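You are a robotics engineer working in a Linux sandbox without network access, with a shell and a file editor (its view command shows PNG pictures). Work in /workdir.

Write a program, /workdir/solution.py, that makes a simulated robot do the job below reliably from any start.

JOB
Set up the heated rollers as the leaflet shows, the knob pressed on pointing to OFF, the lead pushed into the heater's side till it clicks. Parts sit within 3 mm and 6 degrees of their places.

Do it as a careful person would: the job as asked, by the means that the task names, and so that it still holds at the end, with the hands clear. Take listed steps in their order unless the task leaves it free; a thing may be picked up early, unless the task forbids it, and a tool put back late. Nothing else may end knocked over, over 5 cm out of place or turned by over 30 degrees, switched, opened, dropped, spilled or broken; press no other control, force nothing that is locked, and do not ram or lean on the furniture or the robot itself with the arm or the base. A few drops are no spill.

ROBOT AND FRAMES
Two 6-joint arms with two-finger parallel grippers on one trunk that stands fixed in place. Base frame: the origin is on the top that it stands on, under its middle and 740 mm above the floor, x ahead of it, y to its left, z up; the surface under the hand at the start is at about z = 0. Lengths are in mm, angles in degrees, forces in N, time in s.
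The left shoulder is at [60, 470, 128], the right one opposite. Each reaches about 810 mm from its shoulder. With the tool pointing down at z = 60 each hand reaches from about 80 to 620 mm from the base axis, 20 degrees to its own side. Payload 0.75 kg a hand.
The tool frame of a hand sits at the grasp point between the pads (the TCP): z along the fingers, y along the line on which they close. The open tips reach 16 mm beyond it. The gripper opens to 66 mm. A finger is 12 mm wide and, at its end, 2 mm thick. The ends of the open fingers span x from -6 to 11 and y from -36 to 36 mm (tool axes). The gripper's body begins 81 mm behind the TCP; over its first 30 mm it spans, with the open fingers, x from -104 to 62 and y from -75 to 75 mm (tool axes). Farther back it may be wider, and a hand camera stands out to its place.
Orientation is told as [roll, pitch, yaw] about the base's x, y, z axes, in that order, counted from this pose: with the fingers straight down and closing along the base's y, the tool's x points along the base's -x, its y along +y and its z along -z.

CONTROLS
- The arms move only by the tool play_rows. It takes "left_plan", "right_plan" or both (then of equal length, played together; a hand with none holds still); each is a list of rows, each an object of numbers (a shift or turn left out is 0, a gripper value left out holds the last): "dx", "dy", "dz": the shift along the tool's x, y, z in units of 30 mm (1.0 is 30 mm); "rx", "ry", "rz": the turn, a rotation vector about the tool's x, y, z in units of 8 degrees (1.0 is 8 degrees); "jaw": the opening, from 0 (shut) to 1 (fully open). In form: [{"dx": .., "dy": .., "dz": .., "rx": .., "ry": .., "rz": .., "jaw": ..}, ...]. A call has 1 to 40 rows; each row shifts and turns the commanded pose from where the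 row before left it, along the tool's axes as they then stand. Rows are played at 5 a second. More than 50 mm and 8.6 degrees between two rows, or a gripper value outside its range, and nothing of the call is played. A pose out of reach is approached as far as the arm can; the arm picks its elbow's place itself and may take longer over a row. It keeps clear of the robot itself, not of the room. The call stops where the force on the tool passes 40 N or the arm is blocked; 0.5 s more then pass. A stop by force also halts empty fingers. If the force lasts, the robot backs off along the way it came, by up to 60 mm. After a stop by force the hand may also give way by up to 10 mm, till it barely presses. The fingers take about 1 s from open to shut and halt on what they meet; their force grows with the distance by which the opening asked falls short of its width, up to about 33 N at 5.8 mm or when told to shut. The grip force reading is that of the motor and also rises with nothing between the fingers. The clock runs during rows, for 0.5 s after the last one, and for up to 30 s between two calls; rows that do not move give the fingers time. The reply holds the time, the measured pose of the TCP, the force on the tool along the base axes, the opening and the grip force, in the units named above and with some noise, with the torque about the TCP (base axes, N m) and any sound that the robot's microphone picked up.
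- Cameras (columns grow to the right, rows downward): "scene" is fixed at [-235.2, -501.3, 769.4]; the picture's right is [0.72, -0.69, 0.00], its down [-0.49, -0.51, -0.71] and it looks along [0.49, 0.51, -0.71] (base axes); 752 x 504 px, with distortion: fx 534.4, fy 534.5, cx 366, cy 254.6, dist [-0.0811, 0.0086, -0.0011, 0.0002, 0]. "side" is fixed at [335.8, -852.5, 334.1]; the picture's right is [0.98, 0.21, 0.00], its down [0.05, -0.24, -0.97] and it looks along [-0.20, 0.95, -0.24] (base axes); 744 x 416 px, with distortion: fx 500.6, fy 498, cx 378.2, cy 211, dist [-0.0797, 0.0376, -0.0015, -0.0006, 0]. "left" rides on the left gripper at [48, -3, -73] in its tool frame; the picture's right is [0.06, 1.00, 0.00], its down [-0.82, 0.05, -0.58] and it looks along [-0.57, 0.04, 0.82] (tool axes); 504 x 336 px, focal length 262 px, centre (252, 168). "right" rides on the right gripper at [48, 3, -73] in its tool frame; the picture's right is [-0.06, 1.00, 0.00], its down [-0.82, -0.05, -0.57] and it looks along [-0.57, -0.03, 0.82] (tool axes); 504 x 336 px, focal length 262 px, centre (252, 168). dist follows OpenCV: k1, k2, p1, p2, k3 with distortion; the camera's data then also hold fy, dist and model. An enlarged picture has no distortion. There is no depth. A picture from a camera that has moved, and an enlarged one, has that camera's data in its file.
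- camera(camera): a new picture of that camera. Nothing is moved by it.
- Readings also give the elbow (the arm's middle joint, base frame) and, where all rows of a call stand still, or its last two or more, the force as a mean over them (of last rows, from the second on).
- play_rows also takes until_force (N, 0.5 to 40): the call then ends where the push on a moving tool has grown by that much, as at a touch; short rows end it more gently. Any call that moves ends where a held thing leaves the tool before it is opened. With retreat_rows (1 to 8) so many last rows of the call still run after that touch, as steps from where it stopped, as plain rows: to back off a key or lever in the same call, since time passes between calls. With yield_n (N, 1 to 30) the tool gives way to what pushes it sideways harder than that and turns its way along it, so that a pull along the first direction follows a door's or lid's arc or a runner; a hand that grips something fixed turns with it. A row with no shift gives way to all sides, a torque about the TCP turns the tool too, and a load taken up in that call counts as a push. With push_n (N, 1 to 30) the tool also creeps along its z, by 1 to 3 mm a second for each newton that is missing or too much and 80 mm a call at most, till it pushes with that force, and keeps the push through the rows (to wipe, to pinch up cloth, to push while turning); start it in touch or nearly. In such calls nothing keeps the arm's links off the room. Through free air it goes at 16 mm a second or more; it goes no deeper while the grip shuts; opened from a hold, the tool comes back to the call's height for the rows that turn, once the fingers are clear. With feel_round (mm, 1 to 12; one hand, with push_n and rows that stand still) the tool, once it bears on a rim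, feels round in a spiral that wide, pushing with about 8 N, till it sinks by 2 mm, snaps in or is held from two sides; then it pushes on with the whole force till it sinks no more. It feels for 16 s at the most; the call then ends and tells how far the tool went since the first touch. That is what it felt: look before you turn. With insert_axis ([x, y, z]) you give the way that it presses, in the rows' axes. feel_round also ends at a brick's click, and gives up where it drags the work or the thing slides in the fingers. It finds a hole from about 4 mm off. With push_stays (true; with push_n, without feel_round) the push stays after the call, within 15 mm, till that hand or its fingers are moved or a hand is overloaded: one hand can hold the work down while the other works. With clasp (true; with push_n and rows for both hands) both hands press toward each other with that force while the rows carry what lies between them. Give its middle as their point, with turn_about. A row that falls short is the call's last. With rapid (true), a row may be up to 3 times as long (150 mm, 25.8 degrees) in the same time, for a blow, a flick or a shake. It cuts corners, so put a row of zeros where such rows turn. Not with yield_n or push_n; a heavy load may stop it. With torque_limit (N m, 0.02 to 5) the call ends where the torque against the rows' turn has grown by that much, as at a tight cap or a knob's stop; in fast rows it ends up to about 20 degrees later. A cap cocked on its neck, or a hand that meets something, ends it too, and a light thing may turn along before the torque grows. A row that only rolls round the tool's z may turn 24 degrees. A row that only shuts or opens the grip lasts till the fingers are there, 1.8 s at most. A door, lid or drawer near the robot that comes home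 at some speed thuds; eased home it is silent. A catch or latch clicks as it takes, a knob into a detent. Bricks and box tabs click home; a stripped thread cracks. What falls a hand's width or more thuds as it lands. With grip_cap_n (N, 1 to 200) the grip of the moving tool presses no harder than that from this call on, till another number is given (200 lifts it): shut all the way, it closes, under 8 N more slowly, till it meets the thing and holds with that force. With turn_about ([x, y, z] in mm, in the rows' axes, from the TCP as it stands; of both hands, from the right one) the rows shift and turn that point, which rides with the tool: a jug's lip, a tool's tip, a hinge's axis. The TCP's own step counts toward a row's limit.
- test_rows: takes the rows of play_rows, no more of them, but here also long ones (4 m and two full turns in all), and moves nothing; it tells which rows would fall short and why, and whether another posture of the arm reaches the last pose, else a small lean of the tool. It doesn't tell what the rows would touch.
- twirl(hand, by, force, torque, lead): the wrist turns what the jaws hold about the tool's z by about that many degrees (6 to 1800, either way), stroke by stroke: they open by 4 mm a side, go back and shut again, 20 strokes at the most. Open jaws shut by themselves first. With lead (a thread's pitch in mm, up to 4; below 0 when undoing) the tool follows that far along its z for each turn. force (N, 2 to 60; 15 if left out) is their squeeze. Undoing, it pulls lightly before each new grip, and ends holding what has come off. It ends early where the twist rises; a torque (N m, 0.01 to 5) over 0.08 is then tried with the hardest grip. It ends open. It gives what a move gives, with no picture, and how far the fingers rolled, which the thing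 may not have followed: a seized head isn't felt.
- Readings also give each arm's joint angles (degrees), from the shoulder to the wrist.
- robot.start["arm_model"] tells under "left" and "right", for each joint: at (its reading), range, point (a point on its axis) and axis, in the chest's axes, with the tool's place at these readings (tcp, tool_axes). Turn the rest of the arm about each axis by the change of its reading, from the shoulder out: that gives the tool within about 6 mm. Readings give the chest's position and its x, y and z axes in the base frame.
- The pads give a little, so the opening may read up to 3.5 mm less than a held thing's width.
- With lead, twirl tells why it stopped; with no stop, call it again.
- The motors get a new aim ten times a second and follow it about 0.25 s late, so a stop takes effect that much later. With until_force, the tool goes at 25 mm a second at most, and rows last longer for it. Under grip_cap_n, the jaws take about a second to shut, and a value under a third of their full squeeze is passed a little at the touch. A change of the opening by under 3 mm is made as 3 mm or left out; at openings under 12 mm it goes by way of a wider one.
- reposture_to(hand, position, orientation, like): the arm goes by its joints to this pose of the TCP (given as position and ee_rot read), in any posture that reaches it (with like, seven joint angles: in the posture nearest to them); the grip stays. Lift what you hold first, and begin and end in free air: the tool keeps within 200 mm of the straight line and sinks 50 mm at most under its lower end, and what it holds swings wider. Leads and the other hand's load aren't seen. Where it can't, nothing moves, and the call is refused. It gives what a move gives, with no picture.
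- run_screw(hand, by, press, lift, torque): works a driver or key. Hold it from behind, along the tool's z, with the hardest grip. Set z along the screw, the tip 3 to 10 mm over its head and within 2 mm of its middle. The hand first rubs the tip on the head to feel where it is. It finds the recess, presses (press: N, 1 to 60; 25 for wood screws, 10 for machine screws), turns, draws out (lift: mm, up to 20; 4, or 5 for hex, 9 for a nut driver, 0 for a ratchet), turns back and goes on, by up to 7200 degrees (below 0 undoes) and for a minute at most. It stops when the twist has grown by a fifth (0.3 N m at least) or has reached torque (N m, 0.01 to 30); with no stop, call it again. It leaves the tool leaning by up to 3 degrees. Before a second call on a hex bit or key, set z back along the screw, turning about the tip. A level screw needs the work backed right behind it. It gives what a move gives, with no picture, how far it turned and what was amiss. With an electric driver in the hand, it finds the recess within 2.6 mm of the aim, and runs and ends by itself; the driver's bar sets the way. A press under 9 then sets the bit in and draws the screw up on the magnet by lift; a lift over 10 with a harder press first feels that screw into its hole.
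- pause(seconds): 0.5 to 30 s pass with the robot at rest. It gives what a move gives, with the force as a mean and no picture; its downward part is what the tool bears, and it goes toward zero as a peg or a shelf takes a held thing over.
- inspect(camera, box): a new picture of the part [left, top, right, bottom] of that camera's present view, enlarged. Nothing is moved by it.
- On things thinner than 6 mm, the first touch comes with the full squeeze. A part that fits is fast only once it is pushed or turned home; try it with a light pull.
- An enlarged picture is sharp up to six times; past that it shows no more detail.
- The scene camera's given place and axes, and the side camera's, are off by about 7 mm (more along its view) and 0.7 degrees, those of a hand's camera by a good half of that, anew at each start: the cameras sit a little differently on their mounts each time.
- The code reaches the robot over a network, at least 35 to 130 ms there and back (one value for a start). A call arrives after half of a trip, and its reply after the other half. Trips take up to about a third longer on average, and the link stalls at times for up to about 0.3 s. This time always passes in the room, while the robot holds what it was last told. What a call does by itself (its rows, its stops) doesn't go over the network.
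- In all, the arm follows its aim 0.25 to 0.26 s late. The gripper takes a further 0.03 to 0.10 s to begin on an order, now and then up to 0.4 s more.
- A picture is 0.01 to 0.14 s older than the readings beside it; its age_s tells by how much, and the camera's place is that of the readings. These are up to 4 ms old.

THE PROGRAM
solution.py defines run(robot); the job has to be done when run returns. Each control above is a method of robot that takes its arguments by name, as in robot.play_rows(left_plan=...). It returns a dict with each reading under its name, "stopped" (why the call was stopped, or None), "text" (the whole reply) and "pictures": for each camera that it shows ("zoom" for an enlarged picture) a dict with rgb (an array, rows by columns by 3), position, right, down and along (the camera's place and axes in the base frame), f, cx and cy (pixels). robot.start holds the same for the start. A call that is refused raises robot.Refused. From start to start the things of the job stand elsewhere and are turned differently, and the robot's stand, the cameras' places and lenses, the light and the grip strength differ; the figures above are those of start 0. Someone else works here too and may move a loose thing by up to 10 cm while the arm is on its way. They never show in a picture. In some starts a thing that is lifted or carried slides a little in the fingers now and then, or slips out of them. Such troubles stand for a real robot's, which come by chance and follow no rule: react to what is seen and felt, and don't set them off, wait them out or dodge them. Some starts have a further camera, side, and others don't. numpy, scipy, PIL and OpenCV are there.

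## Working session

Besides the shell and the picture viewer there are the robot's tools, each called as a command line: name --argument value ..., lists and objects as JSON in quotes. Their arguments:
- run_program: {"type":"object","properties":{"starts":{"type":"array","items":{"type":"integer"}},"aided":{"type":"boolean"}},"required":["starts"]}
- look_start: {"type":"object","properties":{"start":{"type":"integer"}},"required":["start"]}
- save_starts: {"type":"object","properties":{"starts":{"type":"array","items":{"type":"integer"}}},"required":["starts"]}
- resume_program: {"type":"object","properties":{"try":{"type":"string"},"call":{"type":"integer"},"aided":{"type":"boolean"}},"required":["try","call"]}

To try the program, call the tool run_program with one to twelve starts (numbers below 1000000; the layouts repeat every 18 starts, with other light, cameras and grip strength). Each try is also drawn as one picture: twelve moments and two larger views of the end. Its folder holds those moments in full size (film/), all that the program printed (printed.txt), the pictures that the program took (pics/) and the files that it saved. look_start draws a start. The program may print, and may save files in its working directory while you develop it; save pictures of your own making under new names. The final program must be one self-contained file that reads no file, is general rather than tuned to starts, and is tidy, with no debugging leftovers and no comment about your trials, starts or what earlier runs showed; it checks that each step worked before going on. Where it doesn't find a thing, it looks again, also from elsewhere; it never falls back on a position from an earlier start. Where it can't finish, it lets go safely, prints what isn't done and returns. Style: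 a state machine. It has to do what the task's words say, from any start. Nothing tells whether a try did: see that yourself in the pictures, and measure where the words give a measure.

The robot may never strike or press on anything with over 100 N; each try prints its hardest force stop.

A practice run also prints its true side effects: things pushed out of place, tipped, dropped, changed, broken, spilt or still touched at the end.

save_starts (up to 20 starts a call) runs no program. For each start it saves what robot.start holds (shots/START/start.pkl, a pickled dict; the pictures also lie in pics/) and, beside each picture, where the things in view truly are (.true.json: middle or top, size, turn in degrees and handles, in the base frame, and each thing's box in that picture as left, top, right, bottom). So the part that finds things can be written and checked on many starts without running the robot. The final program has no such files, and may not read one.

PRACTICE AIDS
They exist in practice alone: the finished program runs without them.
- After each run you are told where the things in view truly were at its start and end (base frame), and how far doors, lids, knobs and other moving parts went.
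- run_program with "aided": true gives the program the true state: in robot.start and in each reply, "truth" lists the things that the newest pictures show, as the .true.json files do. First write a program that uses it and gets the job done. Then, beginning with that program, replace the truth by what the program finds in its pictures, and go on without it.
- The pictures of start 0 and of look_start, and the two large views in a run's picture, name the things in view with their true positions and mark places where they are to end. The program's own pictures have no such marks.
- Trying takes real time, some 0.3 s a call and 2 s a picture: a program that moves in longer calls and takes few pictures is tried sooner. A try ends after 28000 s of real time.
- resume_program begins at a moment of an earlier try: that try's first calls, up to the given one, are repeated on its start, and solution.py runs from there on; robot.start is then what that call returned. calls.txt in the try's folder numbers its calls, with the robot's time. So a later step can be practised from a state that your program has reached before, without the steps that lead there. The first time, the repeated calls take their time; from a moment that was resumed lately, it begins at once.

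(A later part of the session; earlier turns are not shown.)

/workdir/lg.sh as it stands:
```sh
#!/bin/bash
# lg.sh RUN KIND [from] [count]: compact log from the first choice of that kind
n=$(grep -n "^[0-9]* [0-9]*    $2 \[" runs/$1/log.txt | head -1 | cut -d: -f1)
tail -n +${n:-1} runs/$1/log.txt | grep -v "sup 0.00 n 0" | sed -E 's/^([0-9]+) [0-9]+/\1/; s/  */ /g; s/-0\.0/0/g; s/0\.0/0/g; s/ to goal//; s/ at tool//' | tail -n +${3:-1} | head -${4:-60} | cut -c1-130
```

run_program --starts '[38,39,40,42,43,45,46,47,48,51,52,53]' --aided true

```text
start 38: the program ran to its end; ended at 654 s after 420 calls; force stops 0; side effects: none; picture: runs/018_start38/film.png
truly, at the start (base frame, mm): large heated roller middle [423.0, -114.0, 31.0], turned 96.0 degrees; large heated roller middle [435.0, -260.0, 31.0], turned 98.0 degrees; large heated roller middle [254.0, -192.0, 31.0], turned 97.0 degrees; medium heated roller middle [313.0, -128.0, 31.0], turned -105.0 degrees; medium heated roller middle [156.0, -249.0, 31.0], turned 104.0 degrees; small heated roller middle [420.0, -181.0, 31.0], turned -97.0 degrees; small heated roller middle [479.0, -81.0, 31.0], turned 163.0 degrees; small heated roller middle [75.0, -129.0, 31.0], turned 123.0 degrees; pin cup middle [124.0, 76.0, 25.0], turned -22.0 degrees; clear cover middle [303.0, 383.0, 53.0], turned -10.0 degrees; heat knob middle [170.0, 188.0, 9.0], turned -132.0 degrees; lead connector middle [253.0, -99.0, 8.0], turned 0.0 degrees; roller heater middle [353.0, 70.0, 46.0], turned -90.0 degrees; roller leaflet middle [623.0, 109.0, 133.0], turned -86.0 degrees; heater lead middle [400.0, -257.0, 4.0]; wide-tooth comb middle [334.0, -392.0, 19.0], turned -90.0 degrees
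truly, at the end (base frame, mm): large heated roller middle [439.0, 70.0, 83.0], turned 38.0 degrees; large heated roller middle [439.0, 12.0, 83.0], turned 113.0 degrees; large heated roller middle [439.0, 128.0, 83.0], turned 154.0 degrees; medium heated roller middle [381.0, 127.0, 83.0], turned -76.0 degrees; medium heated roller middle [381.0, 12.0, 83.0], turned 77.0 degrees; small heated roller middle [323.0, 12.0, 83.0], turned -92.0 degrees; small heated roller middle [323.0, 70.0, 83.0], turned 175.0 degrees; small heated roller middle [323.0, 127.0, 83.0], turned 175.0 degrees; pin cup middle [381.0, 69.0, 77.0], turned 11.0 degrees; clear cover middle [381.0, 70.0, 97.0], turned 0.0 degrees; heat knob middle [246.0, 20.0, 53.0], turned -89.0 degrees; lead connector middle [258.0, -43.0, 24.0], turned 1.0 degrees; dripper nozzle middle [278.0, -452.0, 22.0], turned 90.0 degrees; coconut oil bottle middle [378.0, -530.0, 54.0], turned -90.0 degrees; wide-tooth comb middle [334.0, -392.0, 19.0], turned -90.0 degrees; oil cap middle [278.0, -535.0, 22.0], turned 90.0 degrees
All parts are in their places.

start 39: the program ran to its end; ended at 632 s after 404 calls; force stops 0; side effects: none; picture: runs/018_start39/film.png
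truly, at the start (base frame, mm): large heated roller middle [380.0, -112.0, 31.0], turned -115.0 degrees; large heated roller middle [315.0, -179.0, 31.0], turned 93.0 degrees; large heated roller middle [131.0, 62.0, 31.0], turned -30.0 degrees; medium heated roller middle [391.0, -185.0, 31.0], turned 110.0 degrees; medium heated roller middle [80.0, -145.0, 31.0], turned 98.0 degrees; small heated roller middle [107.0, -43.0, 31.0], turned 179.0 degrees; small heated roller middle [459.0, -198.0, 31.0], turned 87.0 degrees; small heated roller middle [511.0, -156.0, 31.0], turned 149.0 degrees; pin cup middle [112.0, 231.0, 25.0], turned 119.0 degrees; clear cover middle [382.0, 294.0, 53.0], turned 89.0 degrees; heat knob middle [188.0, 262.0, 9.0], turned -160.0 degrees; lead connector middle [297.0, -93.0, 8.0], turned -5.0 degrees; roller heater middle [353.0, 70.0, 46.0], turned -90.0 degrees; heater lead middle [436.0, -276.0, 3.0]; wide-tooth comb middle [334.0, -392.0, 19.0], turned -90.0 degrees; wooden rest middle [333.0, -415.0, 8.0], turned -90.0 degrees
truly, at the end (base frame, mm): large heated roller middle [439.0, 128.0, 83.0], turned -99.0 degrees; large heated roller middle [440.0, 12.0, 83.0], turned 105.0 degrees; large heated roller middle [439.0, 70.0, 83.0], turned 19.0 degrees; medium heated roller middle [381.0, 12.0, 83.0], turned 105.0 degrees; medium heated roller middle [381.0, 128.0, 83.0], turned 137.0 degrees; small heated roller middle [323.0, 128.0, 83.0], turned -154.0 degrees; small heated roller middle [323.0, 12.0, 83.0], turned 90.0 degrees; small heated roller middle [323.0, 71.0, 83.0], turned 176.0 degrees; pin cup middle [381.0, 69.0, 77.0], turned 157.0 degrees; clear cover middle [381.0, 69.0, 97.0], turned 90.0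 degrees; heat knob middle [246.0, 20.0, 53.0], turned -90.0 degrees; lead connector middle [258.0, -44.0, 24.0], turned 0.0 degrees; dripper nozzle middle [278.0, -452.0, 22.0], turned 90.0 degrees; coconut oil bottle middle [378.0, -530.0, 54.0], turned -90.0 degrees; wide-tooth comb middle [334.0, -392.0, 19.0], turned -90.0 degrees; oil cap middle [278.0, -535.0, 22.0], turned 90.0 degrees
All parts are in their places.

start 40: the program ran to its end; ended at 616 s after 399 calls; force stops 0; side effects: none; picture: runs/018_start40/film.png
truly, at the start (base frame, mm): large heated roller middle [231.0, -130.0, 31.0], turned 140.0 degrees; large heated roller middle [91.0, -118.0, 31.0], turned 122.0 degrees; large heated roller middle [290.0, -209.0, 31.0], turned 97.0 degrees; medium heated roller middle [52.0, -219.0, 31.0], turned 102.0 degrees; medium heated roller middle [15.0, -144.0, 31.0], turned 88.0 degrees; small heated roller middle [356.0, -125.0, 31.0], turned 49.0 degrees; small heated roller middle [404.0, -202.0, 31.0], turned -159.0 degrees; small heated roller middle [351.0, -197.0, 31.0], turned 124.0 degrees; pin cup middle [87.0, 22.0, 25.0], turned 7.0 degrees; clear cover middle [337.0, 393.0, 53.0], turned -20.0 degrees; heat knob middle [134.0, 231.0, 9.0], turned 84.0 degrees; lead connector middle [174.0, -184.0, 8.0], turned -7.0 degrees; roller heater middle [303.0, 20.0, 46.0], turned -90.0 degrees; heater lead middle [308.0, -371.0, 3.0]; roller leaflet middle [583.0, 20.0, 133.0], turned -90.0 degrees; wide-tooth comb middle [284.0, -442.0, 19.0], turned -90.0 degrees
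truly, at the end (base frame, mm): large heated roller middle [390.0, -38.0, 83.0], turned 146.0 degrees; large heated roller middle [389.0, 78.0, 83.0], turned 165.0 degrees; large heated roller middle [389.0, 21.0, 83.0], turned 96.0 degrees; medium heated roller middle [331.0, -39.0, 83.0], turned 3.0 degrees; medium heated roller middle [331.0, 79.0, 83.0], turned 78.0 degrees; small heated roller middle [273.0, -38.0, 83.0], turned 86.0 degrees; small heated roller middle [273.0, 21.0, 83.0], turned -135.0 degrees; small heated roller middle [273.0, 79.0, 83.0], turned 146.0 degrees; pin cup middle [331.0, 21.0, 77.0], turned 53.0 degrees; clear cover middle [331.0, 20.0, 97.0], turned -90.0 degrees; heat knob middle [196.0, -30.0, 53.0], turned -89.0 degrees; lead connector middle [208.0, -93.0, 24.0], turned 0.0 degrees; wide-tooth comb middle [284.0, -442.0, 19.0], turned -90.0 degrees; coconut oil bottle middle [328.0, -580.0, 54.0], turned -90.0 degrees; dripper nozzle middle [228.0, -502.0, 22.0], turned 90.0 degrees; wooden rest middle [283.0, -465.0, 8.0], turned -90.0 degrees
All parts are in their places.

start 42: the program ran to its end; ended at 626 s after 408 calls; force stops 0; side effects: none; picture: runs/018_start42/film.png
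truly, at the start (base frame, mm): large heated roller middle [322.0, -145.0, 31.0], turned 89.0 degrees; large heated roller middle [406.0, -82.0, 31.0], turned 6.0 degrees; large heated roller middle [94.0, 175.0, 31.0], turned -80.0 degrees; medium heated roller middle [308.0, -226.0, 31.0], turned 70.0 degrees; medium heated roller middle [85.0, 94.0, 31.0], turned 82.0 degrees; small heated roller middle [242.0, -77.0, 31.0], turned 94.0 degrees; small heated roller middle [392.0, -238.0, 31.0], turned 67.0 degrees; small heated roller middle [125.0, 27.0, 31.0], turned 41.0 degrees; pin cup middle [91.0, -185.0, 25.0], turned 17.0 degrees; clear cover middle [280.0, 319.0, 53.0], turned -83.0 degrees; heat knob middle [83.0, 262.0, 9.0], turned 20.0 degrees; lead connector middle [189.0, -120.0, 8.0], turned -1.0 degrees; roller heater middle [303.0, 70.0, 46.0], turned -90.0 degrees; heater lead middle [341.0, -292.0, 3.0]; roller leaflet middle [571.0, 46.0, 133.0], turned -89.0 degrees; wide-tooth comb middle [284.0, -392.0, 19.0], turned -90.0 degrees
truly, at the end (base frame, mm): large heated roller middle [389.0, 12.0, 83.0], turned 105.0 degrees; large heated roller middle [389.0, 70.0, 83.0], turned -10.0 degrees; large heated roller middle [389.0, 128.0, 83.0], turned -45.0 degrees; medium heated roller middle [331.0, 12.0, 83.0], turned 71.0 degrees; medium heated roller middle [331.0, 128.0, 83.0], turned 116.0 degrees; small heated roller middle [273.0, 70.0, 83.0], turned 107.0 degrees; small heated roller middle [273.0, 12.0, 83.0], turned 81.0 degrees; small heated roller middle [273.0, 128.0, 83.0], turned 36.0 degrees; pin cup middle [331.0, 70.0, 77.0], turned 44.0 degrees; clear cover middle [331.0, 70.0, 97.0], turned -90.0 degrees; heat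 knob middle [196.0, 20.0, 53.0], turned -90.0 degrees; lead connector middle [208.0, -43.0, 24.0], turned 0.0 degrees; coconut oil bottle middle [328.0, -530.0, 54.0], turned -90.0 degrees; wide-tooth comb middle [284.0, -392.0, 19.0], turned -90.0 degrees; dripper nozzle middle [228.0, -452.0, 22.0], turned 90.0 degrees; wooden rest middle [283.0, -415.0, 8.0], turned -90.0 degrees
All parts are in their places.

start 43: the program ran to its end; ended at 620 s after 401 calls; force stops 0; side effects: none; picture: runs/018_start43/film.png
truly, at the start (base frame, mm): large heated roller middle [394.0, -189.0, 31.0], turned 87.0 degrees; large heated roller middle [323.0, -140.0, 31.0], turned -139.0 degrees; large heated roller middle [293.0, -265.0, 31.0], turned 91.0 degrees; medium heated roller middle [525.0, -118.0, 31.0], turned 33.0 degrees; medium heated roller middle [175.0, -316.0, 31.0], turned 24.0 degrees; small heated roller middle [128.0, -233.0, 31.0], turned 120.0 degrees; small heated roller middle [534.0, -185.0, 31.0], turned 66.0 degrees; small heated roller middle [116.0, -135.0, 31.0], turned 40.0 degrees; pin cup middle [187.0, -130.0, 25.0], turned 36.0 degrees; clear cover middle [340.0, 338.0, 53.0], turned -78.0 degrees; heat knob middle [176.0, 92.0, 9.0], turned 137.0 degrees; lead connector middle [247.0, -156.0, 8.0], turned -6.0 degrees; roller heater middle [353.0, 20.0, 46.0], turned -90.0 degrees; heater lead middle [383.0, -341.0, 3.0]; roller leaflet middle [625.0, 165.0, 133.0], turned -89.0 degrees; wide-tooth comb middle [334.0, -442.0, 19.0], turned -90.0 degrees
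truly, at the end (base frame, mm): large heated roller middle [439.0, 20.0, 83.0], turned 86.0 degrees; large heated roller middle [440.0, 78.0, 83.0], turned -123.0 degrees; large heated roller middle [439.0, -38.0, 83.0], turned 103.0 degrees; medium heated roller middle [381.0, 78.0, 83.0], turned 98.0 degrees; medium heated roller middle [381.0, -38.0, 83.0], turned -34.0 degrees; small heated roller middle [323.0, 20.0, 83.0], turned 103.0 degrees; small heated roller middle [323.0, 77.0, 83.0], turned 92.0 degrees; small heated roller middle [324.0, -38.0, 83.0], turned 1.0 degrees; pin cup middle [381.0, 20.0, 77.0], turned 21.0 degrees; clear cover middle [380.0, 21.0, 97.0], turned -90.0 degrees; heat knob middle [246.0, -30.0, 53.0], turned -89.0 degrees; lead connector middle [258.0, -93.0, 24.0], turned 0.0 degrees; wide-tooth comb middle [334.0, -442.0, 19.0], turned -90.0 degrees; dripper nozzle middle [278.0, -502.0, 22.0], turned 90.0 degrees; wooden rest middle [333.0, -465.0, 8.0], turned -90.0 degrees; coconut oil bottle middle [378.0, -580.0, 54.0], turned -90.0 degrees
All parts are in their places.

start 45: the program ran to its end; ended at 612 s after 397 calls; force stops 0; side effects: none; picture: runs/018_start45/film.png
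truly, at the start (base frame, mm): large heated roller middle [373.0, -160.0, 31.0], turned 73.0 degrees; large heated roller middle [285.0, -244.0, 31.0], turned 91.0 degrees; large heated roller middle [312.0, -96.0, 31.0], turned 67.0 degrees; medium heated roller middle [511.0, -158.0, 31.0], turned 97.0 degrees; medium heated roller middle [189.0, -192.0, 31.0], turned 32.0 degrees; small heated roller middle [458.0, -167.0, 31.0], turned -17.0 degrees; small heated roller middle [103.0, -105.0, 31.0], turned -50.0 degrees; small heated roller middle [292.0, -155.0, 31.0], turned -13.0 degrees; pin cup middle [144.0, 96.0, 25.0], turned 79.0 degrees; clear cover middle [283.0, 354.0, 53.0], turned 27.0 degrees; heat knob middle [90.0, 177.0, 9.0], turned 120.0 degrees; lead connector middle [244.0, -146.0, 8.0], turned 14.0 degrees; roller heater middle [353.0, 70.0, 46.0], turned -90.0 degrees; heater lead middle [432.0, -268.0, 3.0]; roller leaflet middle [618.0, 133.0, 133.0], turned -92.0 degrees; wide-tooth comb middle [334.0, -392.0, 19.0], turned -90.0 degrees
truly, at the end (base frame, mm): large heated roller middle [439.0, 12.0, 83.0], turned 80.0 degrees; large heated roller middle [439.0, 70.0, 83.0], turned -174.0 degrees; large heated roller middle [439.0, 128.0, 83.0], turned 92.0 degrees; medium heated roller middle [381.0, 12.0, 83.0], turned 120.0 degrees; medium heated roller middle [381.0, 128.0, 83.0], turned 77.0 degrees; small heated roller middle [323.0, 71.0, 83.0], turned 15.0 degrees; small heated roller middle [323.0, 128.0, 83.0], turned -8.0 degrees; small heated roller middle [323.0, 13.0, 83.0], turned -22.0 degrees; pin cup middle [382.0, 70.0, 77.0], turned 113.0 degrees; clear cover middle [381.0, 70.0, 97.0], turned 0.0 degrees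; heat knob middle [246.0, 20.0, 53.0], turned -90.0 degrees; lead connector middle [258.0, -44.0, 24.0], turned 0.0 degrees; coconut oil bottle middle [378.0, -530.0, 54.0], turned -90.0 degrees; dripper nozzle middle [278.0, -452.0, 22.0], turned 90.0 degrees; oil cap middle [278.0, -535.0, 22.0], turned 90.0 degrees; wide-tooth comb middle [334.0, -392.0, 19.0], turned -90.0 degrees
All parts are in their places.

start 46: the program ran to its end; ended at 640 s after 402 calls; force stops 0; side effects: none; picture: runs/018_start46/film.png
truly, at the start (base frame, mm): large heated roller middle [503.0, -65.0, 31.0], turned 44.0 degrees; large heated roller middle [91.0, 40.0, 31.0], turned 137.0 degrees; large heated roller middle [299.0, -72.0, 31.0], turned 111.0 degrees; medium heated roller middle [423.0, -84.0, 31.0], turned 123.0 degrees; medium heated roller middle [267.0, -145.0, 31.0], turned 7.0 degrees; small heated roller middle [351.0, -14.0, 31.0], turned 7.0 degrees; small heated roller middle [350.0, -216.0, 31.0], turned 61.0 degrees; small heated roller middle [174.0, -251.0, 31.0], turned -9.0 degrees; pin cup middle [172.0, 24.0, 25.0], turned 31.0 degrees; clear cover middle [368.0, 338.0, 53.0], turned -87.0 degrees; heat knob middle [99.0, 166.0, 9.0], turned -55.0 degrees; lead connector middle [213.0, -68.0, 8.0], turned 5.0 degrees; roller heater middle [353.0, 120.0, 46.0], turned -90.0 degrees; heater lead middle [382.0, -224.0, 3.0]; wide-tooth comb middle [334.0, -342.0, 19.0], turned -90.0 degrees; wooden rest middle [333.0, -365.0, 8.0], turned -90.0 degrees
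truly, at the end (base frame, mm): large heated roller middle [439.0, 63.0, 83.0], turned 73.0 degrees; large heated roller middle [439.0, 120.0, 83.0], turned -134.0 degrees; large heated roller middle [439.0, 179.0, 83.0], turned 127.0 degrees; medium heated roller middle [382.0, 62.0, 83.0], turned 121.0 degrees; medium heated roller middle [382.0, 178.0, 83.0], turned 32.0 degrees; small heated roller middle [323.0, 178.0, 83.0], turned 30.0 degrees; small heated roller middle [323.0, 62.0, 83.0], turned 87.0 degrees; small heated roller middle [323.0, 120.0, 83.0], turned 101.0 degrees; pin cup middle [382.0, 121.0, 77.0], turned 68.0 degrees; clear cover middle [382.0, 119.0, 97.0], turned -90.0 degrees; heat knob middle [246.0, 70.0, 53.0], turned -107.0 degrees; lead connector middle [258.0, 7.0, 24.0], turned 0.0 degrees; coconut oil bottle middle [378.0, -480.0, 54.0], turned -90.0 degrees; oil cap middle [278.0, -485.0, 22.0], turned 90.0 degrees; dripper nozzle middle [278.0, -402.0, 22.0], turned 90.0 degrees; wide-tooth comb middle [334.0, -342.0, 19.0], turned -90.0 degrees
All parts are in their places.

start 47: the program ran to its end; ended at 636 s after 410 calls; force stops 0; side effects: none; picture: runs/018_start47/film.png
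truly, at the start (base frame, mm): large heated roller middle [388.0, -46.0, 31.0], turned 133.0 degrees; large heated roller middle [325.0, -200.0, 31.0], turned 81.0 degrees; large heated roller middle [154.0, 102.0, 31.0], turned 102.0 degrees; medium heated roller middle [111.0, 18.0, 31.0], turned 168.0 degrees; medium heated roller middle [166.0, 40.0, 31.0], turned -108.0 degrees; small heated roller middle [162.0, -17.0, 31.0], turned -89.0 degrees; small heated roller middle [456.0, -149.0, 31.0], turned 86.0 degrees; small heated roller middle [379.0, -117.0, 31.0], turned 31.0 degrees; pin cup middle [318.0, -72.0, 25.0], turned 75.0 degrees; clear cover middle [387.0, 433.0, 53.0], turned -160.0 degrees; heat knob middle [141.0, 251.0, 9.0], turned -105.0 degrees; lead connector middle [231.0, -89.0, 8.0], turned 1.0 degrees; roller heater middle [353.0, 120.0, 46.0], turned -90.0 degrees; heater lead middle [389.0, -255.0, 3.0]; roller leaflet middle [632.0, 140.0, 133.0], turned -90.0 degrees; wide-tooth comb middle [334.0, -342.0, 19.0], turned -90.0 degrees
truly, at the end (base frame, mm): large heated roller middle [439.0, 178.0, 83.0], turned 155.0 degrees; large heated roller middle [439.0, 62.0, 83.0], turned 179.0 degrees; large heated roller middle [439.0, 120.0, 83.0], turned 143.0 degrees; medium heated roller middle [381.0, 178.0, 83.0], turned -107.0 degrees; medium heated roller middle [382.0, 62.0, 83.0], turned 8.0 degrees; small heated roller middle [323.0, 178.0, 83.0], turned -39.0 degrees; small heated roller middle [323.0, 120.0, 83.0], turned 105.0 degrees; small heated roller middle [323.0, 62.0, 83.0], turned 45.0 degrees; pin cup middle [381.0, 120.0, 77.0], turned 104.0 degrees; clear cover middle [381.0, 120.0, 97.0], turned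 180.0 degrees; heat knob middle [246.0, 70.0, 53.0], turned -89.0 degrees; lead connector middle [258.0, 7.0, 24.0], turned 0.0 degrees; coconut oil bottle middle [378.0, -480.0, 54.0], turned -90.0 degrees; oil cap middle [278.0, -485.0, 22.0], turned 90.0 degrees; dripper nozzle middle [278.0, -402.0, 22.0], turned 90.0 degrees; wide-tooth comb middle [334.0, -342.0, 19.0], turned -90.0 degrees
All parts are in their places.

start 48: the program ran to its end; ended at 709 s after 466 calls; force stops 0; side effects: none; picture: runs/018_start48/film.png
truly, at the start (base frame, mm): large heated roller middle [483.0, -107.0, 31.0], turned -100.0 degrees; large heated roller middle [82.0, 26.0, 31.0], turned 106.0 degrees; large heated roller middle [162.0, -165.0, 31.0], turned 26.0 degrees; medium heated roller middle [408.0, -139.0, 31.0], turned 122.0 degrees; medium heated roller middle [291.0, -185.0, 31.0], turned 90.0 degrees; small heated roller middle [326.0, -87.0, 31.0], turned 155.0 degrees; small heated roller middle [452.0, -267.0, 31.0], turned 68.0 degrees; small heated roller middle [331.0, -138.0, 31.0], turned 101.0 degrees; pin cup middle [154.0, 34.0, 25.0], turned -64.0 degrees; clear cover middle [366.0, 329.0, 53.0], turned -126.0 degrees; heat knob middle [197.0, 238.0, 9.0], turned 41.0 degrees; lead connector middle [278.0, -74.0, 8.0], turned -3.0 degrees; roller heater middle [353.0, 70.0, 46.0], turned -90.0 degrees; heater lead middle [426.0, -249.0, 3.0]; wide-tooth comb middle [334.0, -392.0, 19.0], turned -90.0 degrees; roller leaflet middle [630.0, 53.0, 133.0], turned -91.0 degrees
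truly, at the end (base frame, mm): large heated roller middle [439.0, 12.0, 83.0], turned -75.0 degrees; large heated roller middle [440.0, 70.0, 83.0], turned -154.0 degrees; large heated roller middle [439.0, 128.0, 83.0], turned 55.0 degrees; medium heated roller middle [382.0, 12.0, 83.0], turned 120.0 degrees; medium heated roller middle [381.0, 128.0, 83.0], turned 138.0 degrees; small heated roller middle [323.0, 128.0, 83.0], turned 153.0 degrees; small heated roller middle [323.0, 70.0, 83.0], turned 99.0 degrees; small heated roller middle [323.0, 12.0, 83.0], turned 90.0 degrees; pin cup middle [382.0, 70.0, 77.0], turned -70.0 degrees; clear cover middle [381.0, 69.0, 97.0], turned 180.0 degrees; heat knob middle [246.0, 20.0, 53.0], turned -89.0 degrees; lead connector middle [258.0, -43.0, 24.0], turned 0.0 degrees; dripper nozzle middle [278.0, -452.0, 22.0], turned 90.0 degrees; coconut oil bottle middle [378.0, -530.0, 54.0], turned -90.0 degrees; wide-tooth comb middle [334.0, -392.0, 19.0], turned -90.0 degrees; oil cap middle [278.0, -535.0, 22.0], turned 90.0 degrees
All parts are in their places.

start 51: the program ran to its end; ended at 615 s after 401 calls; force stops 0; side effects: none; picture: runs/018_start51/film.png
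truly, at the start (base frame, mm): large heated roller middle [415.0, -87.0, 31.0], turned 116.0 degrees; large heated roller middle [39.0, -111.0, 31.0], turned 68.0 degrees; large heated roller middle [146.0, 79.0, 31.0], turned 160.0 degrees; medium heated roller middle [510.0, -166.0, 31.0], turned 65.0 degrees; medium heated roller middle [161.0, -20.0, 31.0], turned 126.0 degrees; small heated roller middle [478.0, -92.0, 31.0], turned 21.0 degrees; small heated roller middle [515.0, -257.0, 31.0], turned 121.0 degrees; small heated roller middle [341.0, -135.0, 31.0], turned 50.0 degrees; pin cup middle [321.0, -68.0, 25.0], turned 91.0 degrees; clear cover middle [308.0, 404.0, 53.0], turned 96.0 degrees; heat knob middle [189.0, 228.0, 9.0], turned 166.0 degrees; lead connector middle [236.0, -140.0, 8.0], turned 0.0 degrees; roller heater middle [353.0, 70.0, 46.0], turned -90.0 degrees; heater lead middle [392.0, -309.0, 3.0]; roller leaflet middle [632.0, 90.0, 133.0], turned -90.0 degrees; wide-tooth comb middle [334.0, -392.0, 19.0], turned -90.0 degrees
truly, at the end (base frame, mm): large heated roller middle [439.0, 13.0, 83.0], turned 121.0 degrees; large heated roller middle [439.0, 128.0, 83.0], turned 172.0 degrees; large heated roller middle [440.0, 70.0, 83.0], turned -152.0 degrees; medium heated roller middle [381.0, 13.0, 83.0], turned 85.0 degrees; medium heated roller middle [382.0, 128.0, 83.0], turned 151.0 degrees; small heated roller middle [323.0, 129.0, 83.0], turned 52.0 degrees; small heated roller middle [323.0, 12.0, 83.0], turned 128.0 degrees; small heated roller middle [323.0, 70.0, 83.0], turned 60.0 degrees; pin cup middle [381.0, 69.0, 77.0], turned 68.0 degrees; clear cover middle [381.0, 70.0, 97.0], turned 90.0 degrees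; heat knob middle [246.0, 20.0, 53.0], turned -89.0 degrees; lead connector middle [258.0, -43.0, 24.0], turned 0.0 degrees; dripper nozzle middle [278.0, -452.0, 22.0], turned 90.0 degrees; coconut oil bottle middle [378.0, -530.0, 54.0], turned -90.0 degrees; wide-tooth comb middle [334.0, -392.0, 19.0], turned -90.0 degrees; oil cap middle [278.0, -535.0, 22.0], turned 90.0 degrees
All parts are in their places.

start 52: the program ran to its end; ended at 614 s after 401 calls; force stops 0; side effects: none; picture: runs/018_start52/film.png
truly, at the start (base frame, mm): large heated roller middle [367.0, -163.0, 31.0], turned -172.0 degrees; large heated roller middle [126.0, 49.0, 31.0], turned -180.0 degrees; large heated roller middle [138.0, -231.0, 31.0], turned 104.0 degrees; medium heated roller middle [171.0, -160.0, 31.0], turned 97.0 degrees; medium heated roller middle [360.0, -233.0, 31.0], turned 104.0 degrees; small heated roller middle [170.0, -77.0, 31.0], turned -127.0 degrees; small heated roller middle [352.0, -280.0, 31.0], turned 89.0 degrees; small heated roller middle [170.0, -26.0, 31.0], turned 38.0 degrees; pin cup middle [329.0, -105.0, 25.0], turned -168.0 degrees; clear cover middle [386.0, 327.0, 53.0], turned 62.0 degrees; heat knob middle [155.0, 295.0, 9.0], turned -69.0 degrees; lead connector middle [243.0, -132.0, 8.0], turned -1.0 degrees; heater lead middle [396.0, -303.0, 3.0]; wide-tooth comb middle [334.0, -392.0, 19.0], turned -90.0 degrees; roller heater middle [353.0, 70.0, 46.0], turned -90.0 degrees; wooden rest middle [333.0, -415.0, 8.0], turned -90.0 degrees
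truly, at the end (base frame, mm): large heated roller middle [439.0, 12.0, 83.0], turned -174.0 degrees; large heated roller middle [439.0, 128.0, 83.0], turned -154.0 degrees; large heated roller middle [439.0, 71.0, 83.0], turned 173.0 degrees; medium heated roller middle [381.0, 128.0, 83.0], turned 129.0 degrees; medium heated roller middle [382.0, 12.0, 83.0], turned 68.0 degrees; small heated roller middle [323.0, 128.0, 83.0], turned -104.0 degrees; small heated roller middle [323.0, 13.0, 83.0], turned 95.0 degrees; small heated roller middle [323.0, 70.0, 83.0], turned 71.0 degrees; pin cup middle [381.0, 71.0, 77.0], turned 179.0 degrees; clear cover middle [382.0, 69.0, 97.0], turned 0.0 degrees; heat knob middle [246.0, 20.0, 53.0], turned -89.0 degrees; lead connector middle [258.0, -43.0, 24.0], turned 0.0 degrees; dripper nozzle middle [278.0, -452.0, 22.0], turned 90.0 degrees; coconut oil bottle middle [378.0, -530.0, 54.0], turned -90.0 degrees; oil cap middle [278.0, -535.0, 22.0], turned 90.0 degrees; wide-tooth comb middle [334.0, -392.0, 19.0], turned -90.0 degrees
All parts are in their places.

start 53: the program ran to its end; ended at 592 s after 398 calls; force stops 0; side effects: none; picture: runs/018_start53/film.png
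truly, at the start (base frame, mm): large heated roller middle [409.0, -28.0, 31.0], turned 81.0 degrees; large heated roller middle [371.0, -125.0, 31.0], turned 95.0 degrees; large heated roller middle [181.0, -37.0, 31.0], turned 69.0 degrees; medium heated roller middle [257.0, -34.0, 31.0], turned -95.0 degrees; medium heated roller middle [304.0, -114.0, 31.0], turned 88.0 degrees; small heated roller middle [127.0, 94.0, 31.0], turned -67.0 degrees; small heated roller middle [466.0, -226.0, 31.0], turned 114.0 degrees; small heated roller middle [320.0, -23.0, 31.0], turned 90.0 degrees; pin cup middle [493.0, -48.0, 25.0], turned 97.0 degrees; clear cover middle [307.0, 394.0, 53.0], turned -151.0 degrees; heat knob middle [108.0, 179.0, 9.0], turned -75.0 degrees; lead connector middle [85.0, -81.0, 8.0], turned 14.0 degrees; roller heater middle [353.0, 120.0, 46.0], turned -90.0 degrees; heater lead middle [278.0, -206.0, 3.0]; mains plug middle [532.0, -125.0, 21.0], turned -76.0 degrees; wide-tooth comb middle [334.0, -342.0, 19.0], turned -90.0 degrees
truly, at the end (base frame, mm): large heated roller middle [439.0, 178.0, 83.0], turned 69.0 degrees; large heated roller middle [439.0, 62.0, 83.0], turned 162.0 degrees; large heated roller middle [439.0, 120.0, 83.0], turned 121.0 degrees; medium heated roller middle [381.0, 62.0, 83.0], turned -60.0 degrees; medium heated roller middle [381.0, 178.0, 83.0], turned 110.0 degrees; small heated roller middle [323.0, 120.0, 83.0], turned -31.0 degrees; small heated roller middle [323.0, 62.0, 83.0], turned 139.0 degrees; small heated roller middle [323.0, 178.0, 83.0], turned 110.0 degrees; pin cup middle [381.0, 121.0, 77.0], turned 104.0 degrees; clear cover middle [382.0, 120.0, 97.0], turned -180.0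 degrees; heat knob middle [246.0, 70.0, 53.0], turned -89.0 degrees; lead connector middle [258.0, 6.0, 24.0], turned 0.0 degrees; coconut oil bottle middle [378.0, -480.0, 54.0], turned -90.0 degrees; oil cap middle [278.0, -485.0, 22.0], turned 90.0 degrees; dripper nozzle middle [278.0, -402.0, 22.0], turned 90.0 degrees; wide-tooth comb middle [334.0, -342.0, 19.0], turned -90.0 degrees
All parts are in their places.
```

```bash
cd /workdir && wc -l src/*.py && ./lg.sh 018_start46 knob
```

```text
   96 src/a_base.py
  105 src/b_shapes.py
  133 src/c_view.py
  287 src/d_arm.py
  124 src/e_find.py
  120 src/f_plan.py
  152 src/g_table.py
  442 src/h_job.py
 1459 total
304 knob [-253.6 45.6 0] seat 0 left cost 0.6 tilt 0 q [-64.7 21.7 91.8 -2.8 65.7 25.1]
304 APPROACH
308 sight_heater sup 0.97 n 39 [1.2 -0.3 0.3 0.1 0 0]
308 sight_parts knob sup 0.97 seen 1.00 [-0.7 0.1 0 0 0 1.8] T-me [0.3 0.3 0] tilt 0 yaw -3
310 sight_parts knob sup 0.91 seen 1.00 [-0.5 0.6 0.2 0 0 -3.6] T-me [0.8 -0.3 -0.2] tilt 0 yaw 1
310 GRIP
315 gap 28.9 31.9
316 mv [-148.2 95.9 -33.6] lag [-0.5 -0.2 -1.4]
317 fit_held knob sup 0.85 seen 0.69 [0.6 -0.8 0.6 0.1 0 0] T-me [0.5 -0.1 1.0] tilt 0 yaw 0
317 CARRY
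318 mv [0.5 1.0 83.6] lag [0.5 1.0 0.6]
319 fit_held knob sup 0.74 seen 0.68 [0.1 0 0.1 0 0 0] T-me [0.4 0 0.3] tilt 0 yaw -17
319 sight_heater sup 1.00 n 109 [-0.2 0.1 0.2 0 -0.1 0.1]
320 mv [0.4 -0.9 83.1] lag [0.4 -0.9 0]
320 HOVER
321 mv [-0.8 -0.3 26.2] lag [-0.8 -0.3 0.2]
322 fit_held knob sup 0.71 seen 0.68 [0 0 0.1 0 0 0] T-me [-0.1 0.2 -0.3] tilt 0 yaw -18
322 sight_heater sup 1.00 n 81 [-0.2 -0.1 0.2 0 -0.1 0]
322 ALIGN
323 mv [0.3 0.2 17.3] lag [0.3 0.2 0.3]
324 mv [0 -0.1 13.8] lag [0 -0.1 0.3]
324 ENTER
325 push [-0.6 0.2 5.9] lag [-0.6 0.2 0.4] rot [0.4 0.2 0] F [1.4 -1.6 1.8] 
325 PRESS
326 push [-0.4 0.7 1.1] lag [-0.4 0.7 -1.8] rot [0.5 0.3 -0.2] F [-0.1 -1.0 7.4] [0 0 -5.0]
327 push [-0.4 0.6 1.1] lag [-0.4 0.6 2.1] rot [0.1 -0.2 0] F [2.4 -6.3 7.2] [0 0 -10]
328 HEARD ['heard: snap'] None
328 push [-0.3 0.4 -0.2] lag [-0.3 0.4 0.8] rot [0.5 0.1 0] F [-4.3 8.2 14.9] [0 0 -15.0]
328 RELEASE
329 push [-0.3 0.5 -0.1] lag [0 0.1 0.1] rot [0.3 0.1 -0.1] F [-4.1 7.5 1.7] 
332 CHECK
333 sight_heater sup 1.00 n 112 [-0.2 0.2 0.3 0 -0.1 0]
333 RESULT knob 0 T-me [0 0 0] tilt 0 yaw -17
333 CHOOSE
333 cover [14.5 218.4 0] seat 0 left cost 0.2 tilt 0 q [-46.7 23.9 72.0 -2.8 83.4 -1.9]
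333 APPROACH
336 sight_heater sup 0.99 n 90 [0.1 -0.8 0.3 0.2 0.1 0]
336 sight_parts cover sup 0.80 seen 0.87 [0.6 -0.2 0.2 -0.1 -0.3 0] T-me [0.1 -0.3 -0.2] tilt 0 yaw 0
338 sight_heater sup 0.95 n 80 [0 -0.4 0.3 0.2 0 -0.1]
338 sight_parts cover sup 0.70 seen 0.82 [-0.8 0.9 0 0.5 0.1 -0.1] T-me [0.5 -0.6 0] tilt 0 yaw 1
338 GRIP
343 gap 27.4 31.9
344 mv [-15.8 219.5 -35.8] lag [-2.0 0.4 -3.7]
345 fit_held cover sup 0.92 seen 0.49 [0.8 -0.4 0.4 -0.1 -0.2 0.1] T-me [-0.1 0 0.4] tilt 0 yaw 0
345 sight_heater sup 0.91 n 32 [0.3 0.1 -0.1 0.2 0 -0.2]
345 CARRY
346 mv [-1.7 -0.1 82.3] lag [-1.7 -0.1 -0.7]
347 fit_held cover sup 0.78 seen 0.49 [0 0 0.1 0 -0.1 0] T-me [-0.3 0.2 -0.4] tilt 0 yaw 0
347 sight_heater sup 0.77 n 155 [0.3 0.2 0 0 0 0]
348 mv [-0.1 1.1 82.4] lag [-0.1 1.1 -0.6]
348 HOVER
349 mv [-0.9 -0.8 22.1] lag [-0.9 -0.8 -1.9]
350 fit_held cover sup 0.78 seen 0.49 [0 -0.1 -0.1 -0.1 -0.1 0] T-me [-0.2 -0.1 0] tilt 0 yaw -0
350 sight_heater sup 0.76 n 182 [-0.1 0.1 -0.2 -0.1 0 0]
350 ALIGN
351 mv [-0.1 -0.6 15.5] lag [-0.1 -0.6 0.5]
352 mv [0.9 1.1 11.2] lag [0.9 1.1 -0.3]
353 mv [0.2 0.8 11.1] lag [0.2 0.8 -0.4]
353 ENTER
354 push [0.1 -0.7 3.8] lag [0.1 -0.7 0.3] rot [0 -0.1 -0.2] F [8.2 -8.3 -0.9] 
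```

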